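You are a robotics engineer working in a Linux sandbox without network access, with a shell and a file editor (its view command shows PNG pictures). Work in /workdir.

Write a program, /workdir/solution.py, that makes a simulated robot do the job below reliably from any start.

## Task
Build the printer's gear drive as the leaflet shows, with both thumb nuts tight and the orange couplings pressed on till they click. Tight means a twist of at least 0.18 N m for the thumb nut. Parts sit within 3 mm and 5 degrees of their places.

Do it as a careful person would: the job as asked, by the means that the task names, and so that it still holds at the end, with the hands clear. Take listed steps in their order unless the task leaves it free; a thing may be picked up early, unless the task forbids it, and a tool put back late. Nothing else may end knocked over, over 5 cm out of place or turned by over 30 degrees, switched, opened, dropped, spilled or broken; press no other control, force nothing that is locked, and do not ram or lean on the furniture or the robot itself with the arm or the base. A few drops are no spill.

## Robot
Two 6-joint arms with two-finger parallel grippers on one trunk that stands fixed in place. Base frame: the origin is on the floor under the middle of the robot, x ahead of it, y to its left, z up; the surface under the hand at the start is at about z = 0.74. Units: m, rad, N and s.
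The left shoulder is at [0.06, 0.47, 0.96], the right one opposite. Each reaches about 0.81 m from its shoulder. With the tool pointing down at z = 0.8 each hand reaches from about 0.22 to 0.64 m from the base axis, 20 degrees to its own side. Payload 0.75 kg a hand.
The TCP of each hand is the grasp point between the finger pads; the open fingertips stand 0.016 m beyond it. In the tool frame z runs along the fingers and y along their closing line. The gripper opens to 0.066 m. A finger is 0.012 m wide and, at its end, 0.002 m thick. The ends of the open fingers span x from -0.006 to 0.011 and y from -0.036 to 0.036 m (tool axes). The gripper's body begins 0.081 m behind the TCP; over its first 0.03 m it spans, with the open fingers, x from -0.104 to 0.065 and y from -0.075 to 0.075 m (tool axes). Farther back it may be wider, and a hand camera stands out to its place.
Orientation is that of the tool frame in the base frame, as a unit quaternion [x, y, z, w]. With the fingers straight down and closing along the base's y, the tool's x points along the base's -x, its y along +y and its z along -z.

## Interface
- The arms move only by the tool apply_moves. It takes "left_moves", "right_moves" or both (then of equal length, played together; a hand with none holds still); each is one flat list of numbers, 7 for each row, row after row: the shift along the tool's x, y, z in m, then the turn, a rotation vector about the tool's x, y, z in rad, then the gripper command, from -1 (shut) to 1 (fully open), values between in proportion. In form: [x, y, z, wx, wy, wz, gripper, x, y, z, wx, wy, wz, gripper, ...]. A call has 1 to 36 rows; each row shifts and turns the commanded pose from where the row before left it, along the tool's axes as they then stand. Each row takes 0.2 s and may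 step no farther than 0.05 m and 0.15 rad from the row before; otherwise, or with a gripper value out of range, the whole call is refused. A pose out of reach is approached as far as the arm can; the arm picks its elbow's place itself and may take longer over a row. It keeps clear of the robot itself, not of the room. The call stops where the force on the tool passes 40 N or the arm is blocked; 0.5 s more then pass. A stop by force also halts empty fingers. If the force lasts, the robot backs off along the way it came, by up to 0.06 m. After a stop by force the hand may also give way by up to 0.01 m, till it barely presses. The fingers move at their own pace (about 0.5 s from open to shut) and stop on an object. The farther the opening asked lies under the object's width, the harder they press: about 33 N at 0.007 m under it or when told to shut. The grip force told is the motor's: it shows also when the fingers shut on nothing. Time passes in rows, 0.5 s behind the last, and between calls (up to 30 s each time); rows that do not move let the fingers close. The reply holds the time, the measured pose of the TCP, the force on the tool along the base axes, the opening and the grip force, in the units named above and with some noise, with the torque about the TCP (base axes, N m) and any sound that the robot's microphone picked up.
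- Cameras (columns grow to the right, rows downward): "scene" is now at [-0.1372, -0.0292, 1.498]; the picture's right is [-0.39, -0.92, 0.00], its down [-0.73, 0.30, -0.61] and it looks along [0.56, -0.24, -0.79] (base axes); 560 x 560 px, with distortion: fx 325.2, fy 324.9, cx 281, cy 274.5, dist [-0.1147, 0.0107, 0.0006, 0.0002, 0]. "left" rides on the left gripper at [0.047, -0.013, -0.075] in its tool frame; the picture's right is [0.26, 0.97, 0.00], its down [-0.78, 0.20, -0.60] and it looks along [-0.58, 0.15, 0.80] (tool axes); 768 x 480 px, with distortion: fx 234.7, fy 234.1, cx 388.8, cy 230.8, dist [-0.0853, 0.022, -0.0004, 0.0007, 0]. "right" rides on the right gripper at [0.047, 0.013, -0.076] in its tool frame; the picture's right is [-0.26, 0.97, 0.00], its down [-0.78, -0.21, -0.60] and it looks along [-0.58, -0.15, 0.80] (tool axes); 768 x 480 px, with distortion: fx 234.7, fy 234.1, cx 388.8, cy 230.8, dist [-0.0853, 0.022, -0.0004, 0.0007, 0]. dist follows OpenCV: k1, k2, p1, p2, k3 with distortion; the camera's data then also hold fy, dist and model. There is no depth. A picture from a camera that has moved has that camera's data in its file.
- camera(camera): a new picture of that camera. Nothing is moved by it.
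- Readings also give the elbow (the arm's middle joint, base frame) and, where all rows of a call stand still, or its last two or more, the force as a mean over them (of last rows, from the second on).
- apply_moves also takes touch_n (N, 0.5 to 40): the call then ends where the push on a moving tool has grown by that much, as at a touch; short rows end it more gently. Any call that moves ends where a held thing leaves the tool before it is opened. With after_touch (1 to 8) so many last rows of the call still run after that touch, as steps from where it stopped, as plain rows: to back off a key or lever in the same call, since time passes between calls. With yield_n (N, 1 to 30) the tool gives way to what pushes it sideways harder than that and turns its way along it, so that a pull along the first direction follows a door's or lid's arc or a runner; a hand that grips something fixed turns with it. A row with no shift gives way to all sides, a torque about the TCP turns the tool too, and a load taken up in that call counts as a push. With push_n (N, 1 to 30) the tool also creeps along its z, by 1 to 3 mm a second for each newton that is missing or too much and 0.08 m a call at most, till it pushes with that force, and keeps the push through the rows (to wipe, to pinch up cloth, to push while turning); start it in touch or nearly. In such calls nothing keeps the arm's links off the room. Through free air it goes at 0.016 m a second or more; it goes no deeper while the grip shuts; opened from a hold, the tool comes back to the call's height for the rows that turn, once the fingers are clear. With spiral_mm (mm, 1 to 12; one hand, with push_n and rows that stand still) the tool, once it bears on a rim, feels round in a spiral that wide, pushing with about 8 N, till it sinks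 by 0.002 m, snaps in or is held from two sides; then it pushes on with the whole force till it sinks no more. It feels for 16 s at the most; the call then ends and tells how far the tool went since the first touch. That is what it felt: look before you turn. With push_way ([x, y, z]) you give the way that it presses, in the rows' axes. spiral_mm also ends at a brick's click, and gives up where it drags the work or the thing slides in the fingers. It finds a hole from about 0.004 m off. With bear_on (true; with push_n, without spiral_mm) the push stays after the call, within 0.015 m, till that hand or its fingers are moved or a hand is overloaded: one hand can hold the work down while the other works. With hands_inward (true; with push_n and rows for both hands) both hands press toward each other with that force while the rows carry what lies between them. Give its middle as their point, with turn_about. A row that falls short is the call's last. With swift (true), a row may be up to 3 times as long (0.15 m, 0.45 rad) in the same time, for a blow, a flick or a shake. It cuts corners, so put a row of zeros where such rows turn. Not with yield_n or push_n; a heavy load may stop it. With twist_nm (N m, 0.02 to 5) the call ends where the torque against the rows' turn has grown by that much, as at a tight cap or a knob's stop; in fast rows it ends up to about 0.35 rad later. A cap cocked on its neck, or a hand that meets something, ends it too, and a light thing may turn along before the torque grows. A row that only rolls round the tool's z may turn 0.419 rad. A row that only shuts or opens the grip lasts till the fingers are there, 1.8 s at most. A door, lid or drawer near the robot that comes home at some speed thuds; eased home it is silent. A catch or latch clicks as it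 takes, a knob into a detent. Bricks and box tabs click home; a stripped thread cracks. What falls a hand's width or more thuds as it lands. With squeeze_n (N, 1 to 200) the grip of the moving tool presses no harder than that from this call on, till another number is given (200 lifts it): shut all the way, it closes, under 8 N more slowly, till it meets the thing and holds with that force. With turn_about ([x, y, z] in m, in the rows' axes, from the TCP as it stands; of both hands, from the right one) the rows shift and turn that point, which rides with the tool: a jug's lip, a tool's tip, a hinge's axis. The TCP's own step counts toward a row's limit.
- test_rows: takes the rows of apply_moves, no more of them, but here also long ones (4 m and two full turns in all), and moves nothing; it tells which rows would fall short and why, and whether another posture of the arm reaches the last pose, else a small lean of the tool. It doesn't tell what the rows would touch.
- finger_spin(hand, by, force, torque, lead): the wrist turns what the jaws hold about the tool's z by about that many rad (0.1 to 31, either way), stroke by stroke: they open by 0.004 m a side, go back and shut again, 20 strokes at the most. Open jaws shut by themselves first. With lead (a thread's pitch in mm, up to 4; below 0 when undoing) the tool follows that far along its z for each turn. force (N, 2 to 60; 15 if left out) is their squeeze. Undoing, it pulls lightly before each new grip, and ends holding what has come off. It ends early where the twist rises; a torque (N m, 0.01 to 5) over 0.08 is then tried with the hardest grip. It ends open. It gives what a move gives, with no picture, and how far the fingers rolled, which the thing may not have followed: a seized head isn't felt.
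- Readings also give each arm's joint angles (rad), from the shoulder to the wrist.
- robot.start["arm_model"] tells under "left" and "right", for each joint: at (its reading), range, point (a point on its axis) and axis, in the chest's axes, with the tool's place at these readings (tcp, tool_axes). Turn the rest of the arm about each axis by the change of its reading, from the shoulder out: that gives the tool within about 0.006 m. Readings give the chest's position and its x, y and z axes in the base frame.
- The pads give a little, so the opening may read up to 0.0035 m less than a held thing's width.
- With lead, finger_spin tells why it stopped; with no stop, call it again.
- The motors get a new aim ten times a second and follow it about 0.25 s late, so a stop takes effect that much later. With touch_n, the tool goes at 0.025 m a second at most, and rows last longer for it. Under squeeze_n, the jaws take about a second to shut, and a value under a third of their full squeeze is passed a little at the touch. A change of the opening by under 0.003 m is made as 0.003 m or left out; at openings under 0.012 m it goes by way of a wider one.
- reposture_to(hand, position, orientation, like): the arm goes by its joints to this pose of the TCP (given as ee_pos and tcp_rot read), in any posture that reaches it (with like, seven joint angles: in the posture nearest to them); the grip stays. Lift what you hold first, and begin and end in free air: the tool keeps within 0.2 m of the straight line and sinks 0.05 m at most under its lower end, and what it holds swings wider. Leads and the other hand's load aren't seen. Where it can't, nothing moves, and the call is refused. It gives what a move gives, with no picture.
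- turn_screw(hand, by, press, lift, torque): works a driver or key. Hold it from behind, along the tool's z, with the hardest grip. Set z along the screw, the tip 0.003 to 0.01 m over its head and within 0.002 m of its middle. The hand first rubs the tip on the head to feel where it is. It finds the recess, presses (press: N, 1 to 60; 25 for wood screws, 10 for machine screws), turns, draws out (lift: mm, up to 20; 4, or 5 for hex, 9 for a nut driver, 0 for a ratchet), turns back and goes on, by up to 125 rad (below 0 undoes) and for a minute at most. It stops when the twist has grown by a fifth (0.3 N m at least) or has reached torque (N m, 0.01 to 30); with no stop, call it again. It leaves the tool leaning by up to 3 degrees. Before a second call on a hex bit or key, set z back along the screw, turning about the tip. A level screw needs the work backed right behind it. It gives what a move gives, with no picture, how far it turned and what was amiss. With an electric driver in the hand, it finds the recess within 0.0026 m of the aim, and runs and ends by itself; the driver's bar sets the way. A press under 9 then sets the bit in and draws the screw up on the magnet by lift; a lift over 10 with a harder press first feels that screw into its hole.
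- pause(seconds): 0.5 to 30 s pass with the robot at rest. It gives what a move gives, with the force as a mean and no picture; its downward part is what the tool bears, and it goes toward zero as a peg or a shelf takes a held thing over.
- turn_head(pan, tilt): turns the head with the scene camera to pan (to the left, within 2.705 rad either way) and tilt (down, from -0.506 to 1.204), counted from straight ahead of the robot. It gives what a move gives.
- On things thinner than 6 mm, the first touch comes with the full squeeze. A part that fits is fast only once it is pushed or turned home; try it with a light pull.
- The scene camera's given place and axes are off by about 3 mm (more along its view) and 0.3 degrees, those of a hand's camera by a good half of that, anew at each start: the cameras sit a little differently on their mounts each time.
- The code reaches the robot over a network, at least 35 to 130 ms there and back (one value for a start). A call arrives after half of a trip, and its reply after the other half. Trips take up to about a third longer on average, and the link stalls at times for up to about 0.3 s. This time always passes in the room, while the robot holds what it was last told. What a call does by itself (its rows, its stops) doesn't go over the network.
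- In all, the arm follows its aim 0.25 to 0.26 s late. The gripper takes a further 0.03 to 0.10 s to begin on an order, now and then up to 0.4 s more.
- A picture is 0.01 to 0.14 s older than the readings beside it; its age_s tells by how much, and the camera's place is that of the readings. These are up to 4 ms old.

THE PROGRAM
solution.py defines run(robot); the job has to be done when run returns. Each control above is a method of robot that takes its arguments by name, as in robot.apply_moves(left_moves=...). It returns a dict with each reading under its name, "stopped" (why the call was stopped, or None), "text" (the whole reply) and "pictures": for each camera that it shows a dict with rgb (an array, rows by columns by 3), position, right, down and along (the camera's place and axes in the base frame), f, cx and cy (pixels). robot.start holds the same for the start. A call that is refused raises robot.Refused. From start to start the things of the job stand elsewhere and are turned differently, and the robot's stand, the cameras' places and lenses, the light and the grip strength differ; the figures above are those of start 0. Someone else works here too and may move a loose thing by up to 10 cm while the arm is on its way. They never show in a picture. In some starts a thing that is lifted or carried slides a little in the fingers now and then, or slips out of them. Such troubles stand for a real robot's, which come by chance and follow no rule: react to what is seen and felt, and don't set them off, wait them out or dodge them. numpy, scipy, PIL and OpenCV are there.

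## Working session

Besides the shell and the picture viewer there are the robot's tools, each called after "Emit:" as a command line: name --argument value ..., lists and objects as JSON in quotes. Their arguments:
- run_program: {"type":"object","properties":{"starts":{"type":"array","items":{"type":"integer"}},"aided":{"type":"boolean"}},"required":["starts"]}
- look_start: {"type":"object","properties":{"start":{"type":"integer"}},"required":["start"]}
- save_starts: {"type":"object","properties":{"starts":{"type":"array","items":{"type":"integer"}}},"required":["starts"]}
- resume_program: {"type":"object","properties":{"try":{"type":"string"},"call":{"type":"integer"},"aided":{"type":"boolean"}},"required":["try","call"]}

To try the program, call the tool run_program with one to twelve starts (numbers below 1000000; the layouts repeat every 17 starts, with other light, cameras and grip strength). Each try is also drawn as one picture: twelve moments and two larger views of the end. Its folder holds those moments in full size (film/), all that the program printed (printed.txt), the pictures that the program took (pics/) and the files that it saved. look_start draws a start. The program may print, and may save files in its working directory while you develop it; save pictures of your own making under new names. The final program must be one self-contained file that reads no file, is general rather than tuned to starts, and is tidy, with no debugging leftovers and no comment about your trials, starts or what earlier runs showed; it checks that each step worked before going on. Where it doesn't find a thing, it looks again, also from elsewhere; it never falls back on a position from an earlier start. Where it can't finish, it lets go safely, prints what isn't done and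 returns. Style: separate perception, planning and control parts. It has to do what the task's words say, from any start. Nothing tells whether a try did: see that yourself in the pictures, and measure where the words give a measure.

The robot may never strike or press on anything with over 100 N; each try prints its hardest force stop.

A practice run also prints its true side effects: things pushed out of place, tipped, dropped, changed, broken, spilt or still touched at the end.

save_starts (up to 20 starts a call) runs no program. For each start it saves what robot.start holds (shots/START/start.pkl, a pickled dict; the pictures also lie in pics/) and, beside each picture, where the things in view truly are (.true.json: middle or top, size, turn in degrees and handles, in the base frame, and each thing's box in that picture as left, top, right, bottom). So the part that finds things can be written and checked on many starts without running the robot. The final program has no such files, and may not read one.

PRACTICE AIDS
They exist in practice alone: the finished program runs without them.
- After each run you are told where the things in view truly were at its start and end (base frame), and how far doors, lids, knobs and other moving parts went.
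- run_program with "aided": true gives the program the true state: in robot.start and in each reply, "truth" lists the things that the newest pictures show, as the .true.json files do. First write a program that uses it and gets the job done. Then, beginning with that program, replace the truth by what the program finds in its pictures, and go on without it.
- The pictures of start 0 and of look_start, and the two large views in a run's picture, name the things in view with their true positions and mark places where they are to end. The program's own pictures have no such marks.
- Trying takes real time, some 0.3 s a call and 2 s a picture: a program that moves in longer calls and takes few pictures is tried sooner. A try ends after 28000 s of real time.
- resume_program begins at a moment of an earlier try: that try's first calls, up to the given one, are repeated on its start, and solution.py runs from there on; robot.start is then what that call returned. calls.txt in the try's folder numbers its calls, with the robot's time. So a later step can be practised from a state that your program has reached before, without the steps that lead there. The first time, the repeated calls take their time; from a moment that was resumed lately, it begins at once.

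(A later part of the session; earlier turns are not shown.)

```bash
cd /workdir && cat src/60_plan* src/62_grasps* src/70_arm*
```

```text
# =============================================================================
# Planning: where to look from, how to take hold, and where things may be put
# =============================================================================

def hand_pose(x, y, z, heading, lean=0.0, sway=0.0):
    """A pose of the hand, with its angles in degrees."""
    return make_pose((x, y, z), hand_axes(heading * DEG, lean * DEG, sway * DEG))


PARKED = {"left": hand_pose(0.35, 0.28, 0.98, -25), "right": hand_pose(0.38, -0.44, 0.98, 5)}
SURVEY = {"right": [hand_pose(0.38, -0.20, 1.00, 15, 15), hand_pose(0.52, -0.20, 0.97, 20, 22),
                    hand_pose(0.32, -0.22, 0.98, 85, 15), hand_pose(0.34, -0.32, 0.98, -75, 15),
                    hand_pose(0.38, -0.56, 0.98, 10, 10), hand_pose(0.50, -0.50, 0.98, 10, 20)],
          "left": [hand_pose(0.32, 0.06, 0.98, 65, 15), hand_pose(0.34, 0.12, 0.98, -15, 12),
                   hand_pose(0.48, 0.08, 0.98, -20, 22)]}
# Looks at the plate: how far short of it, how high, and the heading, lean and sway against the way to it.
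PLATE_LOOKS = {"right": [(0.04, 0.95, -10, 0, 0), (0.04, 0.90, -70, 0, 0), (0.03, 0.89, 55, 0, 0),
                         (0.05, 0.93, -10, -12, 0), (0.03, 0.90, -10, 15, 0), (0.04, 0.90, 15, 0, 20)],
               "left": [(0.10, 0.95, 0, 35, 0), (0.12, 0.92, 50, 20, 0), (0.12, 0.92, -40, 25, 0)]}


def plate_looks(chain, side, plate):
    """Poses from which the plate is seen with the wrist in different postures."""
    way = heading_to(chain.shoulder, plate[:3, 3])
    poses = []
    for short, z, heading, lean, sway in PLATE_LOOKS[side]:
        pose = hand_pose(*plate[:2, 3], z, way / DEG + heading, lean, sway)
        back = -np.array([np.cos(way), np.sin(way), 0])
        poses.append(shifted(chain.within_reach(shifted(pose, back * (short - 0.02))), back * 0.02))
    return poses
# ---- how to hold the hand

APPROACH_PLAY = 18 * MM
RELEASE_PLAY = 10 * MM
LEAST_CLEARANCE = 3 * MM
AMPLE_CLEARANCE = 14 * MM
LEANS = np.array([0, 8, 15, 22, 28, 32, 36, 39, 42, 45, -15, -30]) * DEG


def hand_points(opening):
    """Points on the outside of the hand, in the tool's frame."""
    finger = []
    for z in np.arange(FINGER_SECTIONS[0, 0], FINGER_SECTIONS[-1, 0], -4):
        back, front, inner, outer = (np.interp(-z, -FINGER_SECTIONS[:, 0], column) for column in FINGER_SECTIONS.T[1:])
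        finger.append(box_corners(np.linspace(back, front, 5), (inner, outer), (z,)) * MM)
    body = [box_corners(np.linspace(*xs, 4), np.linspace(*ys, (ys[1] - ys[0]) // 14), zs) * MM
            for xs, ys, zs in HAND_BOXES]
    return np.vstack([finger_points(np.vstack(finger), side, opening) for side in (-1, 1)] + body)


@dataclass
class Stance:
    """How the hand stands to a part: the way its camera faces, its lean, and the room it then has."""
    heading: float
    lean: float
    clearance: float = 0.0

    def on(self, kind, foot):
        """The tool's pose with the fingertips on a part that stands upright with its foot there."""
        axes = hand_axes(self.heading, self.lean)
        tips = np.array([kind.grip_x * MM + 8 * MM * np.sin(self.lean), 0, FINGERTIP_Z])
        return make_pose(foot + UP * kind.tip_height * MM - axes @ tips, axes)

    def way_out(self, kind, foot):
        """The step that raises the hand by one: straight up, or back along the fingers from under the stand."""
        fingers = hand_axes(self.heading, self.lean)[:, 2]
        return fingers / fingers[2] if foot[0] < STAND_FRONT + kind.radius + 15 * MM else UP


def reaches(chain, pose, spare=3 * MM):
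    if chain.spare_reach(pose) < spare:
        return False
    joints = chain.posture(pose)
    return (np.abs(pose_error(pose, chain.pose(joints))).max() < 1e-3
            and np.all((joints > chain.limits[:, 0] + 0.04) & (joints < chain.limits[:, 1] - 0.04)))


def best_stance(chain, layout, kind, foot, leans, without=(), headings=None, play=APPROACH_PLAY):
    """The most natural stance that reaches a part and leaves the hand room. None if none reaches it."""
    outward = heading_to(chain.shoulder, foot)
    headings = outward + np.arange(-150, 151, 10) * DEG if headings is None else headings
    points = hand_points(kind.grip_width + play)
    options = []
    for stance in (Stance(heading, lean) for lean in leans for heading in headings):
        pose = stance.on(kind, foot)
        if chain.spare_reach(raised(pose, 30 * MM)) > 0:
            stance.clearance = layout.clearance(transform(pose, points), without).min()
            cost = (max(AMPLE_CLEARANCE - stance.clearance, 0) / MM + 50 * (stance.clearance < LEAST_CLEARANCE)
                    + 0.25 * abs(stance.lean) / DEG + 0.03 * abs(wrap(stance.heading - outward)) / DEG
                    + 0.1 * max(0.025 - chain.spare_reach(pose), 0) / MM)
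            options.append((cost, stance, pose))
    options.sort(key=lambda option: option[0])
    return next((stance for _, stance, pose in options if reaches(chain, pose)), None)


def has_room(stance):
    return stance is not None and stance.clearance >= LEAST_CLEARANCE


def seat_stance(chain, layout, seat):
    """The upright stance for a seat, facing across the plate so that the camera sees its edges."""
    foot = (layout.plate @ seat.pose)[:3, 3]
    across = layout.plate[:3, 1] * np.sign(layout.plate[:3, 1] @ (foot - chain.shoulder))
    spread = np.arange(-60, 61, 10) if seat.kind not in (NUT, COUPLING) else np.zeros(1)
    own_pins = [other for other in PINNED_SEATS if other.place == seat.place]
    return best_stance(chain, layout, seat.kind, foot, [0], own_pins,
                       heading_to((0, 0), across) + spread * DEG, RELEASE_PLAY)


def handle_stance(chain, layout):
    """The stance in which the fingers close on the plate's two middle pins, and the point between these."""
    first, second = (transform(layout.plate, np.r_[seat.place, 0] * MM) for seat in HANDLE_SEATS)
    headings = heading_to(first, second) + np.array([-90, 90]) * DEG
    return best_stance(chain, layout, HANDLE, (first + second) / 2, LEANS[:4], HANDLE_SEATS, headings)


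def cover_stance(chain, layout):
    """The stance that takes the cover across its flanges and can also hold it over the plate, the right way round."""
    options = []
    for turn in (0, np.pi):
        take = best_stance(chain, replace(layout, cover=None), COVER, at_height(layout.cover, TABLE_Z)[:3, 3],
                           [0], headings=[yaw_of(layout.cover) + turn], play=FULL_OPENING - COVER.grip_width)
        put = make_pose(transform(layout.plate, UP * 0.07), hand_axes(yaw_of(layout.plate) + turn))
        if has_room(take) and reaches(chain, put):
            rolls = (chain.posture(pose)[5] for pose in (take.on(COVER, layout.cover[:3, 3]), put))
            options.append((sum(map(abs, rolls)), take))
    return min(options, key=lambda option: option[0])[1] if options else None


# ---- where to put things

SPOTS = box_corners(np.arange(0.26, 0.60, 0.01), np.arange(-0.70, 0.14, 0.01), (TABLE_Z,))


def choose_spot(chains, side, layout, part, lean, lane=()):
    """Where that arm can stand the part, with that lean, for the right hand to take it upright.

    The lane holds poses of the plate that have to stay clear. Gives the spot and the stance, or None."""
    room = layout.clearance(SPOTS, [part])
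    for pose in lane:
        room = np.minimum(room, sheet_distance(pose, PLATE_HALF, SPOTS))
    room = np.minimum(room, sheet_distance(layout.plate, PLATE_HALF, SPOTS) - 20 * MM) - part.kind.radius
    distances = {name: np.linalg.norm((SPOTS - chain.shoulder)[:, :2], axis=1) for name, chain in chains.items()}
    stretch = distances[side] - chains[side].hand_length * np.sin(lean)
    usable = (room > 12 * MM) & (distances["right"] > 0.3) & (distances["right"] < 0.565) & (stretch < 0.575)
    cost = np.linalg.norm(SPOTS[:, :2] - part.place, axis=1) + 8 * np.maximum(40 * MM - room, 0)
    for spot in SPOTS[usable][np.argsort(cost[usable])][:120:3]:
        stance = best_stance(chains[side], layout, part.kind, spot, [lean], [part])
        if has_room(stance) and has_room(best_stance(chains["right"], layout, part.kind, spot, [0], [part])):
            return spot, stance
    return None


@dataclass
class Transfer:
    """One arm takes a part where it stands, and stands it on a better spot."""
    side: str
    take: Stance
    spot: np.ndarray
    put: Stance


def plan_transfer(chains, layout, part, lane=(), without=()):
    """The least leaning transfer that brings a part to where the right hand can take it upright, or None."""
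    options = []
    for side, chain in chains.items():
        leans = list(LEANS)
        while leans:
            take = best_stance(chain, layout, part.kind, part.pose[:3, 3], leans, [part, *without])
            if not has_room(take):
                break
            goal = choose_spot(chains, side, layout, part, take.lean, lane)
            if goal:
                options.append(Transfer(side, take, *goal))
                break
            leans.remove(take.lean)
    return min(options, default=None, key=lambda option: abs(option.take.lean) / DEG + 12 * (option.side == "left")
               + 2 * max(AMPLE_CLEARANCE - option.take.clearance, 0) / MM)


def plate_in_reach(chain, plate, spare):
    """Whether the upright hand gets over both studs."""
    hands = [make_pose(np.r_[stud[:2], TRAVEL_Z], hand_axes(0)) for stud in transform(plate, np.c_[STUDS, (0, 0)] * MM)]
    return all(chain.spare_reach(hand) > spare and np.linalg.norm((hand[:3, 3] - chain.shoulder)[:2]) > 0.3
               for hand in hands)


def upright_stance(chain, layout, part):
    """The stance in which the arm takes a part upright, or None if it can't."""
    stance = best_stance(chain, layout, part.kind, part.pose[:3, 3], [0], [part])
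    return stance if has_room(stance) else None


def slide_lanes(chain, layout):
    """The lanes along which the plate can be slid to within the arm's reach, the easiest first.

    Each comes with the parts that stand in its way. The empty lane leaves the plate where it is."""
    options = [(0, [], [])] if plate_in_reach(chain, layout.plate, 8 * MM) else []
    for shift in box_corners(np.arange(-0.16, 0.05, 0.01), np.arange(-0.26, 0.10, 0.01), (0,)):
        goal = shifted(layout.plate, shift)
        if not plate_in_reach(chain, goal, 22 * MM):
            continue
        lane = [blend(layout.plate, goal, share) for share in np.linspace(0.2, 1, 5)]
        rim = np.vstack([transform(pose, PLATE_OUTLINE[0][::3]) for pose in lane])
        gap = min(layout.foreign_distance(rim).min(), rim[:, 0].min() - STAND_FRONT - 0.08,
                  sheet_distance(layout.cover, COVER_HALF, rim).min())
        in_way = [part for part in layout.parts if part.kind.radius + 20 * MM >
                  min(sheet_distance(pose, PLATE_HALF, part.place) for pose in lane[1:])]
        if gap > 12 * MM:
            options.append((np.linalg.norm(shift) + 0.015 * len(in_way) + 3 * max(35 * MM - gap, 0), lane, in_way))
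    return [option[1:] for option in sorted(options, key=lambda option: option[0])]


def fetching_room(chains, layout, part):
    """The room that the hand has when it fetches the part; below zero if it can't."""
    stance = upright_stance(chains["right"], layout, part)
    transfer = None if stance else plan_transfer(chains, layout, part)
    return stance.clearance if stance else transfer.take.clearance if transfer else -1.0


def plan_slide(chains, layout):
    """The easiest lane that also leaves room to fetch every part, with the parts in its way. None if there is none."""
    lanes = slide_lanes(chains["right"], layout)
    finished = replace(layout, parts=[], filled=ALL_SEATS, covered=True)
    no_plate = replace(finished, plate=shifted(layout.plate, (2, 0, 0)))
    needs = {part: min(9 * MM, fetching_room(chains, no_plate, part) - MM)
             for part in sorted(layout.parts, key=lambda part: -part.place[0])}
    for lane, in_way in lanes[:60]:
        later = replace(finished, plate=lane[-1] if lane else layout.plate)
        if all(fetching_room(chains, later, part) >= need for part, need in needs.items() if part not in in_way):
            return lane, in_way
    return lanes[0] if lanes else None
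# =============================================================================
# Control: one arm with its gripper and camera
# =============================================================================

class Arm:
    """Moves one arm to true poses in the room, in spite of its soft joints and the offsets in its readings."""

    ROW_SHIFT = 0.049
    ROW_TURN = 0.12
    MAX_ROWS = 36
    # How far the aim of each joint has to lead it before the joint gives way to friction.
    SLACK = np.array([2.5, 13.0, 5.0, 2.5, 2.5, 2.0]) * 1e-3
    STIFFNESS = np.array([43, 265, 227, 10.4, 37, 10.4])

    def __init__(self, robot, side):
        self.robot, self.side = robot, side
        start = robot.start
        chest = make_pose(start["chest position"], nearest_rotation(np.transpose(start["chest axes"])))
        self.told = Chain(start["arm_model"][side], chest)
        self._take(start)
        mount = inverse(self.told.pose(self.joints)) @ View(start["pictures"][side]).read_pose
        self.calibration = Calibration(self.told, mount)
        self.grip = 1.0
        self.sag = np.zeros(6)
        self._lose_aim()

    # ---- readings

    def _take(self, reading):
        """Keeps a reading. The joint angles are made finer by the tool's position, which is told more exactly."""
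        self.reading = reading
        joints = np.array(reading[self.side + "_joint angles"])[Chain.JOINTS]
        pose, jacobian = self.told.forward(joints)
        miss = np.array(reading[self.side + "_ee_pos"]) - pose[:3, 3]
        rows = jacobian[:3]
        self.joints = joints + rows.T @ np.linalg.solve(rows @ rows.T + 0.01 * np.eye(3), miss)

    @property
    def chain(self):
        return self.calibration.chain

    @property
    def pose(self):
        return self.chain.pose(self.joints)

    @property
    def opening(self):
        return self.reading[self.side + "_width"]

    @property
    def force(self):
        return np.array(self.reading[self.side + "_wrist_force"])

    @property
    def twist(self):
        """The torque that resists a clockwise turn of the hand, as seen from above."""
        return self.reading[self.side + "_wrist_torque"][2]

    @property
    def heard(self):
        return str(self.reading.get("heard") or "")

    def view_of(self, picture):
        view = View(picture)
        pose, jacobian = self.told.forward(self.joints)
        miss = pose_error(view.read_pose @ inverse(self.calibration.told_mount), pose)
        view.joints = self.joints + np.linalg.solve(jacobian.T @ jacobian + 1e-4 * np.eye(6), jacobian.T @ miss)
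        self.calibration.place(view)
        tool = inverse(self.calibration.mount)
        view.hidden = view.silhouette([transform(tool, solid) for solid in finger_solids(self.opening)], 3)
        return view

    def look(self):
        view = self.view_of(self.robot.camera(camera=self.side)["pictures"][self.side])
        self.joints = view.joints
        return view

    # ---- motion

    def _send(self, aims, **options):
        """Runs rows that take the aim through the given poses, which count in the readings' frame."""
        for first in range(0, len(aims), self.MAX_ROWS):
            rows = []
            for aim in aims[first:first + self.MAX_ROWS]:
                rows += [*to_twist(inverse(self.aim) @ aim), self.grip]
                self.aim = aim
            self._take(self.robot.apply_moves(**{self.side + "_moves": [float(x) for x in rows]}, **options))
            if self.reading["stopped"]:
                self._lose_aim()
                if "torque grew" not in self.reading["stopped"]:
                    raise Trouble(f"the {self.side} arm {self.reading['stopped']}")
                break
        return self.reading["stopped"]

    def _lose_aim(self):
        """After a call that chose its own end, the aim lies where the tool is."""
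        self.aim = self.told.pose(self.joints)
        self.lead = np.zeros(6)

    @property
    def _bias(self):
        """How far each joint's aim lies from the joint, apart from its lead."""
        return self.told.solve(self.aim, self.joints) - self.joints - self.lead

    def _steps(self, start, end, step):
        change = to_twist(inverse(start) @ end)
        count = max(np.linalg.norm(change[:3]) / step, np.linalg.norm(change[3:]) / self.ROW_TURN)
        count = max(1, int(np.ceil(count - 1e-6)))
        return [blend(start, end, (k + 1) / count) for k in range(count)]

    def _set_grip(self, opening):
        self.grip = float(np.clip(2 * opening / FULL_OPENING - 1, -1, 1))

    def move(self, *poses, step=0.035, rest=0, opening=None, **options):
        """Goes through the poses in straight lines, leading each joint by its slack."""
        if opening is not None:
            self._set_grip(opening)
        aims, start, joints, bias = [], self.pose, self.joints, self._bias
        for pose in poses:
            for waypoint in self._steps(start, pose, step):
                following = self.chain.solve(waypoint, joints)
                self.lead = np.clip(self.lead + 12 * (following - joints), -self.SLACK, self.SLACK)
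                joints = following
                aims += self._steps((aims or [self.aim])[-1], self.told.pose(joints + self.lead + bias), self.ROW_SHIFT)
            start = pose
        return self._send(aims + aims[-1:] * rest, **options)

    def travel(self, goal, height=TRAVEL_Z, **options):
        """Rises, swings over to the goal by its joints, so that the wrist never winds up, and sinks to it."""
        first, last = (self.chain.within_reach(at_height(pose, max(pose[2, 3], height))) for pose in (self.pose, goal))
        begin = self.chain.solve(first, self.joints)
        end = self.chain.posture(last)
        fine = [at_height(self.chain.pose(begin + share * (end - begin)), first[2, 3] + share * (last - first)[2, 3])
                for share in np.linspace(0, 1, 61)]
        path = [first] if first[2, 3] > self.pose[2, 3] + 2 * MM else []
        for pose, following in zip(fine, fine[1:]):
            if len(self._steps((path or [first])[-1], following, 0.035)) > 1:
                path.append(pose)
        self.move(*path, last, *([goal] if goal[2, 3] < last[2, 3] - MM else []), **options)
        self.sag = self._bias

    def park(self):
        if np.linalg.norm(pose_error(PARKED[self.side], self.pose)[:3]) > 0.04:
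            self.travel(PARKED[self.side])

    def ease(self):
        """Takes the aim back to where it would hold the hand in free air, so that the hand no longer presses."""
        self.lead = np.zeros(6)
        self._send(self._steps(self.aim, self.told.pose(self.joints + self.sag), 0.02))

    def settle(self, pose, tolerance=0.7 * MM, height_tolerance=1.0 * MM, tries=4):
        """Creeps up on a pose close by till the tool's readings agree with it."""
        for _ in range(tries):
            miss = pose[:3, 3] - self.pose[:3, 3]
            if np.linalg.norm(miss[:2]) < tolerance and abs(miss[2]) < height_tolerance:
                return True
            self.move(pose)
        return False

    def set_opening(self, opening, **options):
        self._set_grip(opening)
        return self._send([self.aim], **options)

    def push(self, force, point):
        """Presses harder by that force at a point, without sliding sideways: each joint leads by its share."""
        jacobian = self.told.forward(self.joints)[1]
        wrench = np.r_[force, np.cross(point - self.pose[:3, 3], force)]
        aim = self.told.solve(self.aim, self.joints) + jacobian.T @ wrench / self.STIFFNESS
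        return self._send(self._steps(self.aim, self.told.pose(aim), 2 * MM))

    def roll(self, angle, pace=0.41, **options):
        """Turns the last joint alone, clockwise as seen from above."""
        count = int(np.ceil(abs(angle) / pace))
        return self._send([self.aim @ level_pose(0, 0, 0, angle * (k + 1) / count) for k in range(count)], **options)
```

```bash
cd /workdir && cat src/80_job* src/85_steps* w/devtail.py w/build.py w/rr.py
```

```text
# =============================================================================
# The job
# =============================================================================

@dataclass
class Hold:
    """What a hand holds: its kind, its pose in the tool's frame, and the hand's lean to it."""
    arm: Arm
    kind: Kind
    pose: np.ndarray
    lean: float = 0.0

    def tool_at(self, frame, heading):
        """The tool's pose that puts a round part at the frame, with the camera facing the heading."""
        natural = make_pose(axes=hand_axes(heading, self.lean)) @ self.pose
        return frame @ level_pose(0, 0, 0, yaw_of(natural) - yaw_of(frame)) @ inverse(self.pose)

    def offset_from(self, frame):
        """Where the held thing is, in the frame."""
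        return (inverse(frame) @ self.arm.pose @ self.pose)[:3, 3]


class Bench:
    """Looks the table over, and takes up and puts down what stands on it."""

    def __init__(self, robot):
        self.arms = {side: Arm(robot, side) for side in ("right", "left")}
        self.layout = None
        self.hold = None

    @property
    def chains(self):
        return {side: arm.chain for side, arm in self.arms.items()}

    def use(self, side):
        """Gives one arm, with the other out of its way."""
        self.arms["left" if side == "right" else "right"].park()
        return self.arms[side]

    # ---- looking

    def look_from(self, side, poses):
        arm, views = self.use(side), []
        for pose in poses:
            arm.travel(pose, rest=2, opening=FULL_OPENING)
            views.append(arm.look())
        return views

    def first_survey(self):
        """Calibrates both arms on the plate, and maps the table."""
        plate, views = None, []
        for side, arm in self.arms.items():
            wide = self.look_from(side, SURVEY[side])
            calibration = arm.calibration
            calibration.finger_mount, _ = locate_fingers(wide, calibration.told_mount, arm.opening)
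            calibration.adopt(calibration.values)
            for some in (wide[:2], wide[:1], wide[1:2], wide):
                plate = find_sheet(some, PLATE_HALF, PLATE_Z) if plate is None else plate
            if plate is None:
                raise Trouble("the plate is not in sight")
            close = self.look_from(side, plate_looks(arm.chain, side, plate))
            found = calibrate(calibration, close + wide)
            if found is None:
                raise Trouble(f"the {side} camera's pictures of the plate do not agree")
            print('cal', side, calibration.values / DEG, found[:2, 3] / MM, yaw_of(found) / DEG)  # dev
            plate = found if side == "right" else plate
            views += wide + close
        plate = turned_to_mark(views, plate, PINION)
        if plate is None:
            raise Trouble("the plate's pinion is not in sight")
        self.layout = Layout(plate, None, [], [])
        map_mat(self.layout, views, with_cover=True)

    def survey(self):
        """Maps the table anew, as things may have been moved or dropped."""
        if self.layout is None:
            return self.first_survey()
        views = self.look_from("left", SURVEY["left"]) + self.look_from("right", SURVEY["right"])
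        plate = find_plate(views, self.layout.plate)
        if plate is None:
            raise Trouble("the plate is not in sight")
        self.layout.plate = plate
        for view in self.look_from("right", plate_looks(self.chains["right"], "right", plate)[:2]):
            self.locate_plate(view, roughly_known=True)
            views.append(view)
        map_mat(self.layout, views, with_cover=not self.layout.covered)

    def locate_plate(self, view, mask=None, roughly_known=False):
        """The plate's pose as this picture has it, which is the truest for a hand in this posture."""
        guess = inverse(view.pose) @ self.layout.plate
        if roughly_known:
            fit = fit_plate(view, guess, spread_information([0.02, 0.02, 0.003], [0.02, 0.02, 0.15]),
                            (30, 20, 12, 6, 3, 2, 2), mask)
        else:
            fit = fit_plate(view, guess, spread_information(4 * MM, 0.02), (10, 6, 3, 2, 2), mask)
        plate = view.pose @ fit.pose
        print('   plate', fit.inliers, fit.expected, to_twist(inverse(self.layout.plate) @ plate) / MM)  # dev
        if fit.inliers < 40 or fit.support < 0.6:
            raise Trouble("the plate is not where it was")
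        self.layout.plate = level_pose(*plate[:2, 3], PLATE_Z, yaw_of(plate))
        return plate

    # ---- taking up and putting down

    @staticmethod
    def close_on(arm, kind, goal, way=UP):
        """Lowers the open fingers to the goal and shuts them on a thing of that kind."""
        for height in (12 * MM, 4 * MM, 0):
            arm.move(shifted(goal, way * height))
            if arm.pose[2, 3] > goal[2, 3] + height + 7 * MM:
                raise Trouble(f"the fingers met something above the {kind.name}")
        arm.settle(goal)
        print('   at', pose_error(goal, arm.pose) / MM, arm.force)  # dev
        arm.set_opening(0)
        print('   shut', arm.opening / MM)  # dev
        if abs(arm.opening + 1.3 * MM - kind.grip_width) > 2.5 * MM:
            raise Trouble(f"the fingers shut to {arm.opening / MM:.0f} mm, which does not fit the {kind.name}")

    def pick_up(self, side, part, stance):
        arm, kind = self.use(side), part.kind
        print(' pick', side, kind.name, part.place / MM, stance.heading / DEG, stance.lean / DEG, stance.clearance / MM, arm.reading['clock'])  # dev
        way = stance.way_out(kind, part.place)
        above = way * (kind.height - kind.tip_height * MM + 25 * MM)
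        arm.travel(shifted(stance.on(kind, part.pose[:3, 3]), above), rest=2, opening=kind.grip_width + APPROACH_PLAY)
        place = locate_part(arm.look(), part, self.layout.solids())
        if place is None:
            raise Trouble(f"the {kind.name} is not where it was seen")
        part.place = place
        self.close_on(arm, kind, stance.on(kind, part.pose[:3, 3]), way)
        self.hold = Hold(arm, kind, inverse(arm.pose) @ part.pose, stance.lean)
        self.layout.parts.remove(part)
        if side == "right" and stance.lean == 0:
            view = arm.look()
            outline = fit_silhouette(view, kind, inverse(view.pose) @ part.pose, STANDING, (6, 3, 2))
            fit = fit_held(view, kind, outline.pose)
            print('   held', self.hold.pose[:3, 3] / MM, outline.inliers, outline.expected, (arm.calibration.mount @ outline.pose)[:3, 3] / MM, fit.inliers, fit.expected, (arm.calibration.mount @ fit.pose)[:3, 3] / MM)  # dev
            self.hold.pose = arm.calibration.mount @ fit.pose
        arm.move(shifted(arm.pose, above))

    def put_down(self, spot, stance):
        hold, arm = self.hold, self.hold.arm
        goal = hold.tool_at(make_pose(spot), stance.heading)
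        arm.travel(raised(goal, 20 * MM))
        for height in (8 * MM, 3 * MM, 0.5 * MM):
            arm.move(raised(goal, height))
        print('   put', spot[:2] / MM, hold.offset_from(make_pose(spot)) / MM, arm.force, arm.opening / MM)  # dev
        self.layout.parts.append(Part(hold.kind, (arm.pose @ hold.pose)[:2, 3]))
        self.let_go(APPROACH_PLAY)

    def let_go(self, play):
        """Opens the fingers by that play, and raises them clear of what they held."""
        arm, kind = self.hold.arm, self.hold.kind
        arm.set_opening(kind.grip_width + play)
        self.hold = None
        arm.move(raised(arm.pose, kind.height - kind.tip_height * MM + 15 * MM), step=0.02)

    def bring_near(self, part, lane=()):
        """Stands a part where the right hand can take it upright, clear of the plate's lane."""
        transfer = plan_transfer(self.chains, self.layout, part, lane)
        if transfer is None:
            raise Trouble(f"no hand gets at the {part.kind.name}")
        self.pick_up(transfer.side, part, transfer.take)
        self.put_down(transfer.spot, transfer.put)

    def fetch(self, kind):
        """Takes a part of that kind upright into the right hand."""
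        for _ in range(3):
            parts = [part for part in self.layout.parts if part.kind is kind]
            if not parts:
                raise Trouble(f"no {kind.name} is in sight")
            for part in parts:
                stance = upright_stance(self.chains["right"], self.layout, part)
                if stance:
                    return self.pick_up("right", part, stance)
            self.bring_near(max(parts, key=lambda part: fetching_room(self.chains, self.layout, part)))
        raise Trouble(f"the {kind.name} could not be brought within reach")

    def free_hands(self):
        """After trouble: puts down what is still held, and raises the hands."""
        if self.hold and self.hold.arm.opening < self.hold.kind.grip_width - 6 * MM:
            self.hold = None
        if self.hold:
            arm = self.hold.arm
            arm.ease()
            part = Part(self.hold.kind, arm.pose[:2, 3])
            goal = choose_spot(self.chains, arm.side, self.layout, part, self.hold.lean)
            self.put_down(*goal)
        for arm in self.arms.values():
            if arm.pose[2, 3] < TRAVEL_Z - 0.01:
                arm.ease()
                arm.set_opening(max(arm.opening + RELEASE_PLAY, 0.02) if arm.grip == -1 else arm.opening)
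                arm.move(arm.chain.within_reach(at_height(arm.pose, TRAVEL_Z)))
class Assembly(Bench):
    """The leaflet's steps."""

    ATTEMPTS = 4

    # ---- bringing the plate within reach

    def place_plate(self):
        """Slides the plate, if need be, to where the right hand gets at all of it."""
        plan = plan_slide(self.chains, self.layout)
        if plan is None:
            raise Trouble("there is no room to slide the plate within reach")
        lane, in_way = plan
        if not lane:
            return
        print(' slide', (lane[-1] - self.layout.plate)[:2, 3] / MM, [p.kind.name for p in in_way])  # dev
        for part in in_way:
            self.bring_near(part, lane)
        for _ in range(3):
            self.slide_plate(lane[-1])
            miss = pose_error(lane[-1], self.layout.plate)
            print(' slid', miss / MM)  # dev
            if np.linalg.norm(miss[:2]) < 12 * MM and plate_in_reach(self.chains["right"], self.layout.plate, 8 * MM):
                return
        raise Trouble("the plate did not follow the hand")

    def slide_plate(self, goal):
        arm = self.use("right")
        stance = handle_stance(arm.chain, self.layout)
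        if stance is None:
            raise Trouble("the plate is out of reach")
        middle = np.r_[np.mean([seat.place for seat in HANDLE_SEATS], axis=0), 0] * MM
        arm.travel(raised(stance.on(HANDLE, transform(self.layout.plate, middle)), 45 * MM), rest=2,
                   opening=HANDLE.grip_width + APPROACH_PLAY)
        plate = self.locate_plate(arm.look())
        self.close_on(arm, HANDLE, stance.on(HANDLE, transform(plate, middle)))
        start = arm.pose
        end = goal @ inverse(self.layout.plate) @ start
        count = int(np.ceil(np.linalg.norm(pose_error(end, start)[:3]) / (12 * MM)))
        for share in np.r_[1:count + 1, count] / count:
            arm.move(blend(start, end, share), step=6 * MM)
            print('   drag', pose_error(blend(start, end, share), arm.pose) / MM, arm.force, (arm.aim - arm.told.pose(arm.joints))[:3, 3] / MM)  # dev
        moved = arm.pose @ inverse(start) @ self.layout.plate
        self.layout.plate = level_pose(*moved[:2, 3], PLATE_Z, yaw_of(moved))
        arm.ease()
        arm.set_opening(HANDLE.grip_width + APPROACH_PLAY)
        arm.move(raised(arm.pose, 70 * MM), rest=2)
        self.locate_plate(arm.look(), roughly_known=True)

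    # ---- round parts onto their pins

    def engage(self, seat, depth, least):
        """Threads the held part onto its pin by at least that much. Gives the pin's frame and the hand's heading."""
        hold, arm = self.hold, self.hold.arm
        stance = seat_stance(arm.chain, self.layout, seat)
        if stance is None:
            raise Trouble(f"the place of the {seat.name} is out of reach")
        top = make_pose(np.r_[seat.place, seat.pin_top] * MM)
        arm.travel(raised(hold.tool_at(self.layout.plate @ top, stance.heading), 22 * MM))
        for _ in range(4):
            arm.move(raised(hold.tool_at(self.layout.plate @ top, stance.heading), 12 * MM), rest=2)
            view = arm.look()
            pin = self.locate_plate(view) @ top
            self.check_hold(view)
            over = hold.tool_at(pin, stance.heading)
            for height in (7 * MM, 4.5 * MM, 3 * MM):
                arm.move(raised(over, height))
                if height < 5 * MM and np.linalg.norm(hold.offset_from(pin)[:2]) < 0.7 * MM:
                    break
            before = hold.offset_from(pin)  # dev
            arm.move(raised(over, -depth), step=3 * MM)
            print('   engage', before / MM, hold.offset_from(pin) / MM, arm.force)  # dev
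            if hold.offset_from(pin)[2] < -least:
                return pin, stance.heading
            arm.move(raised(arm.pose, 16 * MM + depth))
        raise Trouble(f"the {seat.name} did not find its pin")

    def check_hold(self, view):
        hold = self.hold
        expected = inverse(hold.arm.calibration.mount) @ hold.pose
        fit = fit_held(view, hold.kind, expected)
        slip = np.linalg.norm(fit.pose[:3, 3] - expected[:3, 3])
        print('   hold', fit.inliers, fit.expected, (hold.arm.calibration.mount @ fit.pose - hold.pose)[:3, 3] / MM, hold.arm.opening / MM)  # dev
        if fit.support < 0.3 or slip > 1.2 * MM:
            raise Trouble(f"the {hold.kind.name} has slid in the fingers")

    def set_on_pin(self, seat):
        """A spacer or a gear: down its pin, turning it to and fro where its teeth meet others."""
        self.fetch(seat.kind)
        hold, arm = self.hold, self.hold.arm
        pin, heading = self.engage(seat, 6 * MM, 3 * MM)
        bottom = (seat.foot - seat.pin_top) * MM
        for level in np.linspace(-6 * MM, bottom + 0.5 * MM, int(-bottom / (7 * MM)) + 1)[1:]:
            arm.move(raised(hold.tool_at(pin, heading), level), step=3 * MM)
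            print('   down', level / MM, hold.offset_from(pin) / MM, arm.force)  # dev
            for turn in (0.12, -0.12, 0.25, -0.25, 0.12, -0.12):
                if hold.offset_from(pin)[2] < level + 2.5 * MM:
                    break
                arm.move(raised(hold.tool_at(pin, heading + turn), hold.offset_from(pin)[2] - MM))
                print('   mesh', turn, hold.offset_from(pin) / MM, arm.force, arm.twist)  # dev
            if hold.offset_from(pin)[2] > level + 2.5 * MM:
                raise Trouble(f"the {seat.name} does not go down its pin")
        self.let_go(RELEASE_PLAY)
        self.layout.filled.append(seat)
        arm.move(raised(arm.pose, 15 * MM), rest=1); self.locate_plate(arm.look())  # dev

    # ---- the whole

    def attempt(self, name, step, *arguments):
        """Runs a step. After trouble it frees the hands, looks the table over again and begins the step anew."""
        for number in range(self.ATTEMPTS):
            try:
                if number or self.layout is None:
                    self.survey()
                    dev_layout(self)  # dev
                print(name, self.arms['right'].reading['clock'])  # dev
                return step(*arguments)
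            except Trouble as trouble:
                print(f"{name}: {trouble}")
                self.free_hands()
        raise Trouble(f"{name} failed {self.ATTEMPTS} times")

    def steps(self):
        return ([("bringing the plate within reach", self.place_plate)]
                + [(seat.name, self.set_on_pin, seat) for seat in PINNED_SEATS])


def run(robot):
    assembly = Assembly(robot)
    steps = assembly.steps()
    steps = dev_resume(assembly, robot, steps)  # dev
    try:
        while steps:
            dev_mark(assembly, steps)  # dev
            assembly.attempt(*steps[0])
            del steps[0]
    except Trouble as trouble:
        print(f"Stopped: {trouble}. Not done: {'; '.join(step[0] for step in steps)}.")
    for arm in assembly.arms.values():
        arm.park()
    dev_mark(assembly, steps)  # dev
import pickle, builtins, time, traceback, base64, zlib
np.set_printoptions(precision=2,suppress=True,linewidth=200)
_f=open('out.txt','w'); _calls=[0]; _marks={}
def print(*a): builtins.print(*[round(float(x),2) if isinstance(x,(float,np.floating)) else x for x in a],file=_f,flush=True)
class _Counted:
    def __init__(self,robot): self._r=robot; self.start=robot.start; self.Refused=robot.Refused
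    def __getattr__(self,name):
        f=getattr(self._r,name)
        def call(**k):
            _calls[0]+=1; r=f(**k)
            if name=='camera': print('   #',_calls[0])
            if r.get('heard'): print('   HEARD',_calls[0],r.get('heard'))
            return r
        return call
def dev_layout(a):
    L=a.layout; print('layout',L.plate[:2,3]/MM,yaw_of(L.plate)/DEG,'cover',None if L.cover is None else (L.cover[:2,3]/MM,round(yaw_of(L.cover)/DEG,1)),len(L.parts),'parts, least weight',min([p.weight for p in L.parts]+[9]))
def dev_state(a,steps):
    L=a.layout
    arms={s:dict(aim=m.aim,lead=m.lead,sag=m.sag,grip=m.grip,cal={k:getattr(m.calibration,k) for k in('told_mount','finger_mount','values','prior','posterior')}) for s,m in a.arms.items()}
    return dict(call=_calls[0],done=len(a.steps())-len(steps),arms=arms,layout=L and dict(plate=L.plate,cover=L.cover,parts=[(p.kind.name,p.place) for p in L.parts],filled=[s.name for s in L.filled],covered=L.covered,foreign=L.foreign.astype(np.float16)))
def dev_mark(a,steps):
    _marks[_calls[0]]=pickle.dumps(dev_state(a,steps)); pickle.dump(_marks,open('marks.pkl','wb')); print('MARK',_calls[0])
def dev_resume(a,robot,steps):
    for m in a.arms.values(): m.robot=_Counted(robot)
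    if not RESUME: return steps[:LAST]
    st=pickle.loads(zlib.decompress(base64.b64decode(RESUME))); _calls[0]=st['call']
    for s,m in a.arms.items():
        d=st['arms'][s]; m.aim,m.lead,m.sag,m.grip=d['aim'],d['lead'],d['sag'],d['grip']
        for k,v in d['cal'].items(): setattr(m.calibration,k,v)
        m.calibration.adopt(m.calibration.values)
    d=st['layout']; KN={k.name:k for k in KINDS}; SN={s.name:s for s in ALL_SEATS}
    a.layout=Layout(d['plate'],d['cover'],[Part(KN[n],p) for n,p in d['parts']],[SN[n] for n in d['filled']],d['covered'],d['foreign'].astype(float))
    return steps[st['done']:LAST]
_run=run
def run(robot):
    try: _run(robot)
    except Exception: print(traceback.format_exc())
"""build.py final | build.py [resume=RUN:CALL] [last=N] [extra files]"""
import glob,sys,pickle,base64,zlib,re
text='\n\n\n'.join(open(f).read().strip('\n') for f in sorted(glob.glob('/workdir/src/*.py')))+'\n'
clean=''.join(l for l in text.splitlines(True) if not l.rstrip().endswith('# dev'))
open('/workdir/w/lib.py','w').write(clean); open('/workdir/w/libd.py','w').write(text)
opt=dict(a.split('=') for a in sys.argv[1:] if '=' in a); files=[a for a in sys.argv[1:] if a.endswith('.py')]
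if 'final' in sys.argv: out=clean
else:
    blob=''
    if 'resume' in opt:
        r,c=opt['resume'].split(':'); blob=base64.b64encode(zlib.compress(pickle.load(open(f'/workdir/runs/{r}/marks.pkl','rb'))[int(c)])).decode()
    out=text+f'\n\nRESUME={blob!r}\nLAST={opt.get("last",None)}\n'+open('/workdir/w/devtail.py').read()+''.join('\n\n'+open(f).read() for f in files)
open('/workdir/solution.py','w').write(out); compile(out,'solution.py','exec')
import sys,re; sys.path.insert(0,'/workdir/w')
from off import *
KN={k.name:k for k in KINDS}; SN={s.name:s for s in ALL_SEATS}
class Run:
    def __init__(s,name):
        s.d=f'/workdir/runs/{name}'; s.marks={k:pickle.loads(v) for k,v in pickle.load(open(s.d+'/marks.pkl','rb')).items()}; s.n=int(name.split('start')[1])
        s.lines=open(s.d+'/out.txt').read().split('\n'); st=s.marks[max(s.marks)]; s.arms={}
        fs=sorted([f for f in glob.glob(s.d+'/pics/*.png') if not os.path.basename(f).startswith('000')],key=lambda f:int(os.path.basename(f).split('_')[0])); cs=[int(l.split()[1]) for l in s.lines if l.startswith('   #')]; s.files=dict(zip(cs[::-1],fs[::-1]))
        for side in('left','right'):
            a=arm_for(s.n,side)
            for k,v in st['arms'][side]['cal'].items(): setattr(a.calibration,k,v)
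            a.calibration.adopt(a.calibration.values); s.arms[side]=a
    def view(s,call,opening=.066,joints=None):
        f=s.files[call]; side='left' if 'left' in os.path.basename(f) else 'right'; a=s.arms[side]; p=pic(f[:-4])
        a.reading=dict(a.reading); a.reading[side+'_width']=opening; a.joints=a.told.posture(View(p).read_pose@inverse(a.calibration.told_mount)); v=a.view_of(p); v.arm=a; v.call=call; return v
    def plate(s,call):
        k=min([m for m in s.marks if m>=call]+[max(s.marks)]); return s.marks[k]['layout']['plate']
def nums(l): return [float(x) for x in re.findall(r'-?\d+\.?\d*(?:e-?\d+)?',l)]
def picks(r):
    out=[]
    for i,l in enumerate(r.lines):
        if l.startswith(' pick'):
            blk=[]
            for m in r.lines[i+1:]:
                if not m.startswith('  '): break
                blk.append(m)
            kind=[k for k in KINDS if k.name in l][0]; out.append((l.split()[1],kind,np.array(nums(l)[:2])*MM,[int(m.split()[1]) for m in blk if m.startswith('   #')],blk))
    return out
```

```bash
cd /workdir && cat w/off.py w/mont.py && ls runs | tail -30 && ls w && sed -n 1,140p runs/017_start0/out.txt | cut -c1-190 && nproc
```

```text
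import sys,pickle,glob,json,os; sys.path.insert(0,'/workdir/w')
from lib import *
from mont import mont
np.set_printoptions(precision=2,suppress=True,linewidth=200)
class R: pass
def arm_for(start,side='right'):
    r=R(); r.start=pickle.load(open(f'/workdir/shots/{start%17}/start.pkl','rb')); return Arm(r,side)
def pic(path):
    j=json.load(open(path+'.json')); j['rgb']=cv2.imread(path+'.png')[...,::-1]; return j
def rectify(v,pose,x0,x1,y0,y1,z=0,res=0.0002):
    "pose: object in camera frame"
    X,Y=np.meshgrid(np.arange(x0,x1,res),np.arange(y1,y0,-res))
    uv=v.project(transform(pose,np.stack([X,Y,X*0+z],-1))).astype(np.float32)
    return cv2.remap(v.rgb[...,::-1].copy(),uv[...,0],uv[...,1],cv2.INTER_CUBIC)
def calib(run,start,skip=(),n=6,xy=None):
    a=arm_for(start); files=sorted(glob.glob(f'/workdir/runs/{run}/pics/*_right.png'))[1:]
    views=[]
    for f in files:
        v=a.view_of(pic(f[:-4])); v.name=os.path.basename(f)[:3]; a.joints=v.joints; views.append(v)
    m,sup=locate_fingers(views[:12],a.calibration.told_mount,0.0659); a.calibration.mount=a.calibration.finger_mount=m
    print('mount',(m[:3,3]-a.calibration.told_mount[:3,3])*1e3,sup)
    plate=level_pose(*xy[:2],PLATE_Z,xy[2]*DEG)
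    for i,v in enumerate(views[:n]):
        if i in skip: continue
        a.calibration.place(v)
        f=fit_plate(v,inverse(v.pose)@plate,spread_information(.05,.3),(30,15,8,4,2,2) if i==0 else (12,6,3,2,2)); v.fit=f
        plate=a.calibration.learn(v,f,plate,[.02,.02,.1]); a.calibration.place(v)
        print('cal',v.name,f.inliers,f.expected,a.calibration.offsets/DEG,plate[:2,3]*1e3,round(yaw_of(plate)/DEG,2),to_twist(inverse(v.pose@f.pose)@plate)*1e3)
    for v in views: a.calibration.place(v)
    print(a.calibration.spread/DEG, to_twist(inverse(m)@a.calibration.mount)*1e3)
    return a,views,plate
def side_view(v,pose,xy,half,z0,z1,res=.0001,grid=.005):
    "pose: frame in camera; vertical plane through xy facing the camera"
    c=inverse(pose)[:3,3]; d=np.r_[c[:2]-xy,0]; el=np.degrees(np.arctan2(c[2]-(z0+z1)/2,np.linalg.norm(d))); dist=np.linalg.norm(c-np.r_[xy,(z0+z1)/2]); s=np.cross(UP,unit(d))
    U,Z=np.meshgrid(np.arange(-half,half,res),np.arange(z1,z0,-res))
    uv=v.project(transform(pose,np.r_[xy,0]+U[...,None]*s+Z[...,None]*UP))
    im=cv2.remap(v.rgb[...,::-1].copy(),uv[...,0].astype(np.float32),uv[...,1].astype(np.float32),cv2.INTER_CUBIC)
    bad=v.blocked(uv).mean()
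    for z in np.arange(np.ceil(z0/grid)*grid,z1,grid):
        r=int(round((z1-z)/res)); cv2.line(im,(0,r),(12 if round(z/grid)%2 else 24,r),(0,0,255),1); cv2.line(im,(im.shape[1]-12,r),(im.shape[1],r),(0,0,255),1)
    for u in np.arange(-np.floor(half/grid)*grid,half,grid):
        k=int(round((u+half)/res)); cv2.line(im,(k,0),(k,14 if abs(u)<1e-6 else 7),(0,0,255),1); cv2.line(im,(k,im.shape[0]-(14 if abs(u)<1e-6 else 7)),(k,im.shape[0]),(0,0,255),1)
    cv2.putText(im,'%.0f'%el,(2,30),0,.5,(255,0,0),1)
    return im,el,dist,bad
NAME={'black drum gear':BLACK,'tall blue gear':BLUE,'red double gear':RED,'yellow idler gear':YELLOW,'brass spacer':SPACER,'drive coupling':COUPLING,'thumb nut':NUT,'white double gear':WHITE,'green fuser gear':GREEN}
def overlay(v,pose,pts,half=70,z=3,centre=None):
    c=v.project(transform(pose,pts)); m=np.rint(c.mean(0) if centre is None else centre).astype(int)
    M=np.array([[z,0,-(m[0]-half)*z],[0,z,-(m[1]-half)*z]],float)
    im=cv2.warpAffine(v.rgb[...,::-1].copy(),M,(2*half*z,2*half*z),flags=cv2.INTER_CUBIC)
    for p in (c-m+half)*z: cv2.circle(im,tuple(np.rint(p*8).astype(int)),8,(255,0,255),-1,cv2.LINE_AA,3)
    return im
import cv2,numpy as np,sys
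def mont(files,out,cols=2,scale=1.0,rot=False,crop=None):
    ims=[]
    for f in files:
        im=cv2.imread(f) if isinstance(f,str) else f
        if crop: im=im[crop[1]:crop[3],crop[0]:crop[2]]
        if rot: im=cv2.rotate(im,cv2.ROTATE_180)
        if scale!=1: im=cv2.resize(im,None,fx=scale,fy=scale,interpolation=cv2.INTER_CUBIC if scale>1 else cv2.INTER_AREA)
        im=im.copy()
        if isinstance(f,str): cv2.putText(im,f.split('/')[-1][:-4],(3,14),0,0.5,(0,255,255),1)
        ims.append(im)
    h=max(i.shape[0] for i in ims); w=max(i.shape[1] for i in ims)
    ims=[np.pad(i,((0,h-i.shape[0]),(0,w-i.shape[1]),(0,0))) for i in ims]
    while len(ims)%cols: ims.append(np.zeros_like(ims[0]))
    cv2.imwrite(out,np.vstack([np.hstack(ims[i:i+cols]) for i in range(0,len(ims),cols)]))
008_start0
009_start0
009_start17
010_start0
010_start17
011_start0
012_start0
013_start0
013_start5
013_start9
014_start9
015_start101
015_start102
015_start103
015_start104
015_start105
015_start106
015_start107
015_start108
015_start109
016_start110
016_start111
016_start112
016_start113
016_start114
016_start115
016_start116
016_start117
017_start0
017_start1
003_start0.fit
003_start0.png
003_start11.fit
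003_start11.png
006.pkl
__pycache__
a.png
an1.py
an2.py
b.png
base.py
build.py
cal1.py
cal101.pkl
cal102.pkl
cal103.pkl
cal104.pkl
cal105.pkl
cal106.pkl
cal107.pkl
cal108.pkl
cal109.pkl
cal110.pkl
cal111.pkl
cal112.pkl
cal113.pkl
cal114.pkl
cal115.pkl
cal116.pkl
cal117.pkl
cal2.py
cov.py
cs.py
cs2.py
dev.py
dev0.py
devtail.py
e1.py
e2.py
e3.py
e4.py
e5.py
e6.py
exlib.py
fing.py
fing2.py
fing3.py
geo1.py
lay.py
lay0.pkl
lay1.pkl
lay10.pkl
lay11.pkl
lay12.pkl
lay13.pkl
lay14.pkl
lay15.pkl
lay16.pkl
lay2.pkl
lay3.pkl
lay4.pkl
lay5.pkl
lay6.pkl
lay7.pkl
lay8.pkl
lay9.pkl
leaf.png
lib.py
libd.py
lm.py
m0.png
m1.png
m101.png
m110.png
m2.png
mont.py
o1.txt
o2.txt
off.py
pl.py
plot.py
rows101.pkl
rows110.pkl
rr.py
s_017_start0.pkl
s_017_start1.pkl
sv.py
sv2.py
sv3.py
t1.py
t2.py
truths.pkl
MARK 0
   # 3
   # 5
   # 7
   # 9
   # 11
   # 13
   # 15
   # 17
   # 19
   # 21
   # 23
   # 25
cal right [-0.31  0.34  2.92  0.21  0.99 -0.08 -0.28  0.  ] [ 464.08 -284.92] 102.33
   # 28
   # 30
   # 32
   # 34
   # 36
   # 38
cal left [-0.18 -0.07  1.83  1.81 -4.36 -0.14 -0.2   0.01] [ 465.15 -283.79] 102.47
layout [ 464.08 -284.92] -77.67 cover (array([ 324., -264.]), np.float64(-87.0)) 13 parts, least weight 0.09
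bringing the plate within reach 44.1
MARK 38
spacer at the pinion's end 44.1
 pick right brass spacer [329.62 -67.23] 56.41 0.0 39.0 44.1
   # 41
   locate 1 65 72 [0.31 0.71] [-1.23 -0.99]
   at [-0.41  0.26  0.95 -3.36 -1.36  0.32] [ 8.2 13.2 -6.9]
   shut 12.2
   # 50
   held [ 3.22  0.89 20.62] 19 19 [ 2.55 -0.24 20.53] 17 18 [ 2.29 -0.26 20.53]
   # 54
   plate 157 168 [-0.01  0.14 -0.7   2.99  1.02 -0.06]
   hold 0 16 [ 0.  0. -0.] 12.2
spacer at the pinion's end: the brass spacer has slid in the fingers
   put [430. -50.] [2.73 5.52 8.09] [-0.6  3.4 19.9] 12.2
   # 67
   # 69
   # 71
   # 74
   # 76
   # 78
   # 80
   # 82
   # 84
   # 86
   # 88
   plate 299 302 [ 1.09 -0.6   0.37  0.27 -2.31  4.79]
   plate 253 255 [-0.9   0.86  0.03  1.28 -5.17 -0.79]
layout [ 464.29 -284.14] -77.77 cover (array([ 324., -264.]), np.float64(-87.0)) 12 parts, least weight 0.08
spacer at the pinion's end 142.5
 pick right brass spacer [432.65 -44.98] 48.92 0.0 18.88 142.5
   # 90
   locate 1 63 72 [0.2  0.17] [-1.27 -0.76]
   at [-0.09 -0.5   0.1  -1.56 -3.02 -6.68] [-13.3 -17.3   3.4]
   shut 12.2
   # 95
   held [ 4.8  -1.39 20.99] 20 21 [ 3.63 -0.19 20.69] 17 17 [ 3.42 -0.3  20.69]
   # 99
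   plate 160 165 [ 0.6  -0.5  -0.61  1.87  0.89  1.28]
   hold 17 17 [ 0.04 -0.03 -0.  ] 12.2
   engage [ 0.37 -1.77  1.9 ] [ 0.48  0.52 -5.2 ] [-3.4 -2.7  2.9]
   down -12.9 [ 0.22  1.05 -8.41] [ 3.4  2.  13. ]
   mesh 0.12 [ -0.09   0.61 -11.09] [2.5 2.  4.3] -0.07
   down -19.8 [ -0.1   -0.03 -21.3 ] [-0.5 -0.9  4.6]
   down -26.7 [ -0.02   0.08 -26.31] [-0.3 -0.2  5. ]
   down -33.6 [ -0.15   0.01 -33.87] [ 0.2 -0.5  4.3]
   down -40.5 [ -0.27  -0.12 -40.05] [1.7 2.6 4.8]
   # 113
   plate 180 182 [ 0.1   0.1  -0.78  5.07  1.13  0.44]
MARK 113
spacer at the other end 169.2
 pick left brass spacer [491.84  92.88] -31.47 0.0 15.5 115.7
   # 116
   locate 1 64 72 [ 0.78 -1.1 ] [-1.54  0.43]
   at [-0.56  0.38 -0.1   0.37  2.38  1.21] [ 0.3  0.  -4.7]
   shut 12.2
   put [380. -10.] [ 0.02  0.2  -1.31] [ 15.5 -23.5  -6.1] 12.2
 pick right brass spacer [380.02  -9.8 ] 55.36 0.0 44.89 172.7
   # 133
   locate 1 66 72 [0.31 0.54] [-1.43 -1.19]
   at [-0.31 -0.12  0.47  0.23  0.64 -2.05] [11.7 17.6 -4.2]
   shut 13.0
   # 142
   held [ 2.69 -0.52 19.73] 20 21 [ 2.35 -0.12 19.45] 18 20 [ 2.15 -0.2  19.45]
   # 146
   plate 154 173 [-0.14  0.23 -0.41  6.95 -3.29 -1.21]
   hold 18 18 [ 0.36  0.02 -0.  ] 12.2
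   engage [-0.07  0.57  6.05] [ 0.17  0.02 -5.62] [ 1.8 -0.4  4.7]
   down -12.9 [ -0.23  -0.79 -12.8 ] [-4.3 -1.5  3.5]
   down -19.8 [ -0.02  -0.75 -20.12] [-8.3 -1.4  2.7]
   down -26.7 [  0.25   0.03 -26.75] [0.9 1.3 5.2]
   down -33.6 [  0.17  -0.12 -33.9 ] [2.4 1.5 4.4]
   down -40.5 [ -0.3   -0.28 -39.94] [3.3 0.6 5.9]
   # 158
   plate 175 178 [-0.01 -0.28  0.02 -2.91 -1.93 -1.62]
MARK 158
blue gear 222.2
 pick right blue gear [ 391.65 -651.83] -28.87 0.0 81.57 222.2
   # 160
   locate 1 39 71 [0.35 0.53] [-0.12  0.21]
   at [ 0.58 -0.4   0.59 -1.08 -3.57  0.59] [-6.3  3.5  5. ]
   shut 23.0
blue gear: the fingers shut to 23 mm, which does not fit the blue gear
   # 170
   # 172
   # 174
   # 177
   # 179
   # 181
   # 183
   # 185
   # 187
   # 189
   # 191
   plate 290 302 [ 0.97 -0.58  0.1   0.04 -1.76  3.74]
   plate 247 255 [-0.74  0.88 -0.16  1.84 -3.98 -1.2 ]
layout [ 464.34 -284.16] -77.85 cover (array([ 324., -264.]), np.float64(-87.0)) 10 parts, least weight 0.08
blue gear 273.0
 pick right blue gear [ 392.75 -651.63] -28.76 0.0 82.5 273.0
   # 193
   locate 1 38 71 [0.22 0.61] [-0.33  0.1 ]
   at [-0.05  0.36  0.14  3.48 -0.26  2.92] [-1.3  0.9  3.8]
   shut 11.2
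   # 198
   held [ 4.37  0.99 34.69] 32 47 [ 4.2  -0.51 34.41] 18 18 [ 4.34 -0.34 34.41]
   # 202
   plate 165 169 [ 1.11 -0.77 -0.27  1.56  0.46  1.77]
   hold 18 18 [ 0.02 -0.01 -0.  ] 11.2
   engage [ 0.45 -0.46  3.7 ] [-0.88  0.72 -3.3 ] [1.9 1.1 4.3]
   down -12.5 [ -0.71   0.13 -12.74] [-1.2  0.2  3.6]
   down -19.0 [ -0.6    0.35 -18.68] [2.8 2.  4.9]
   down -25.5 [ -0.65   0.51 -24.09] [3.5 2.4 5.8]
   down -32.0 [ -0.69   0.24 -32.23] [1.4 1.5 6.7]
   # 213
   plate 188 190 [ 0.19  0.18 -0.04  1.88  1.23 -0.43]
MARK 213
red gear 298.3
 pick right red gear [ 586.82 -490.37] -2.21 0.0 30.0 298.3
2
```

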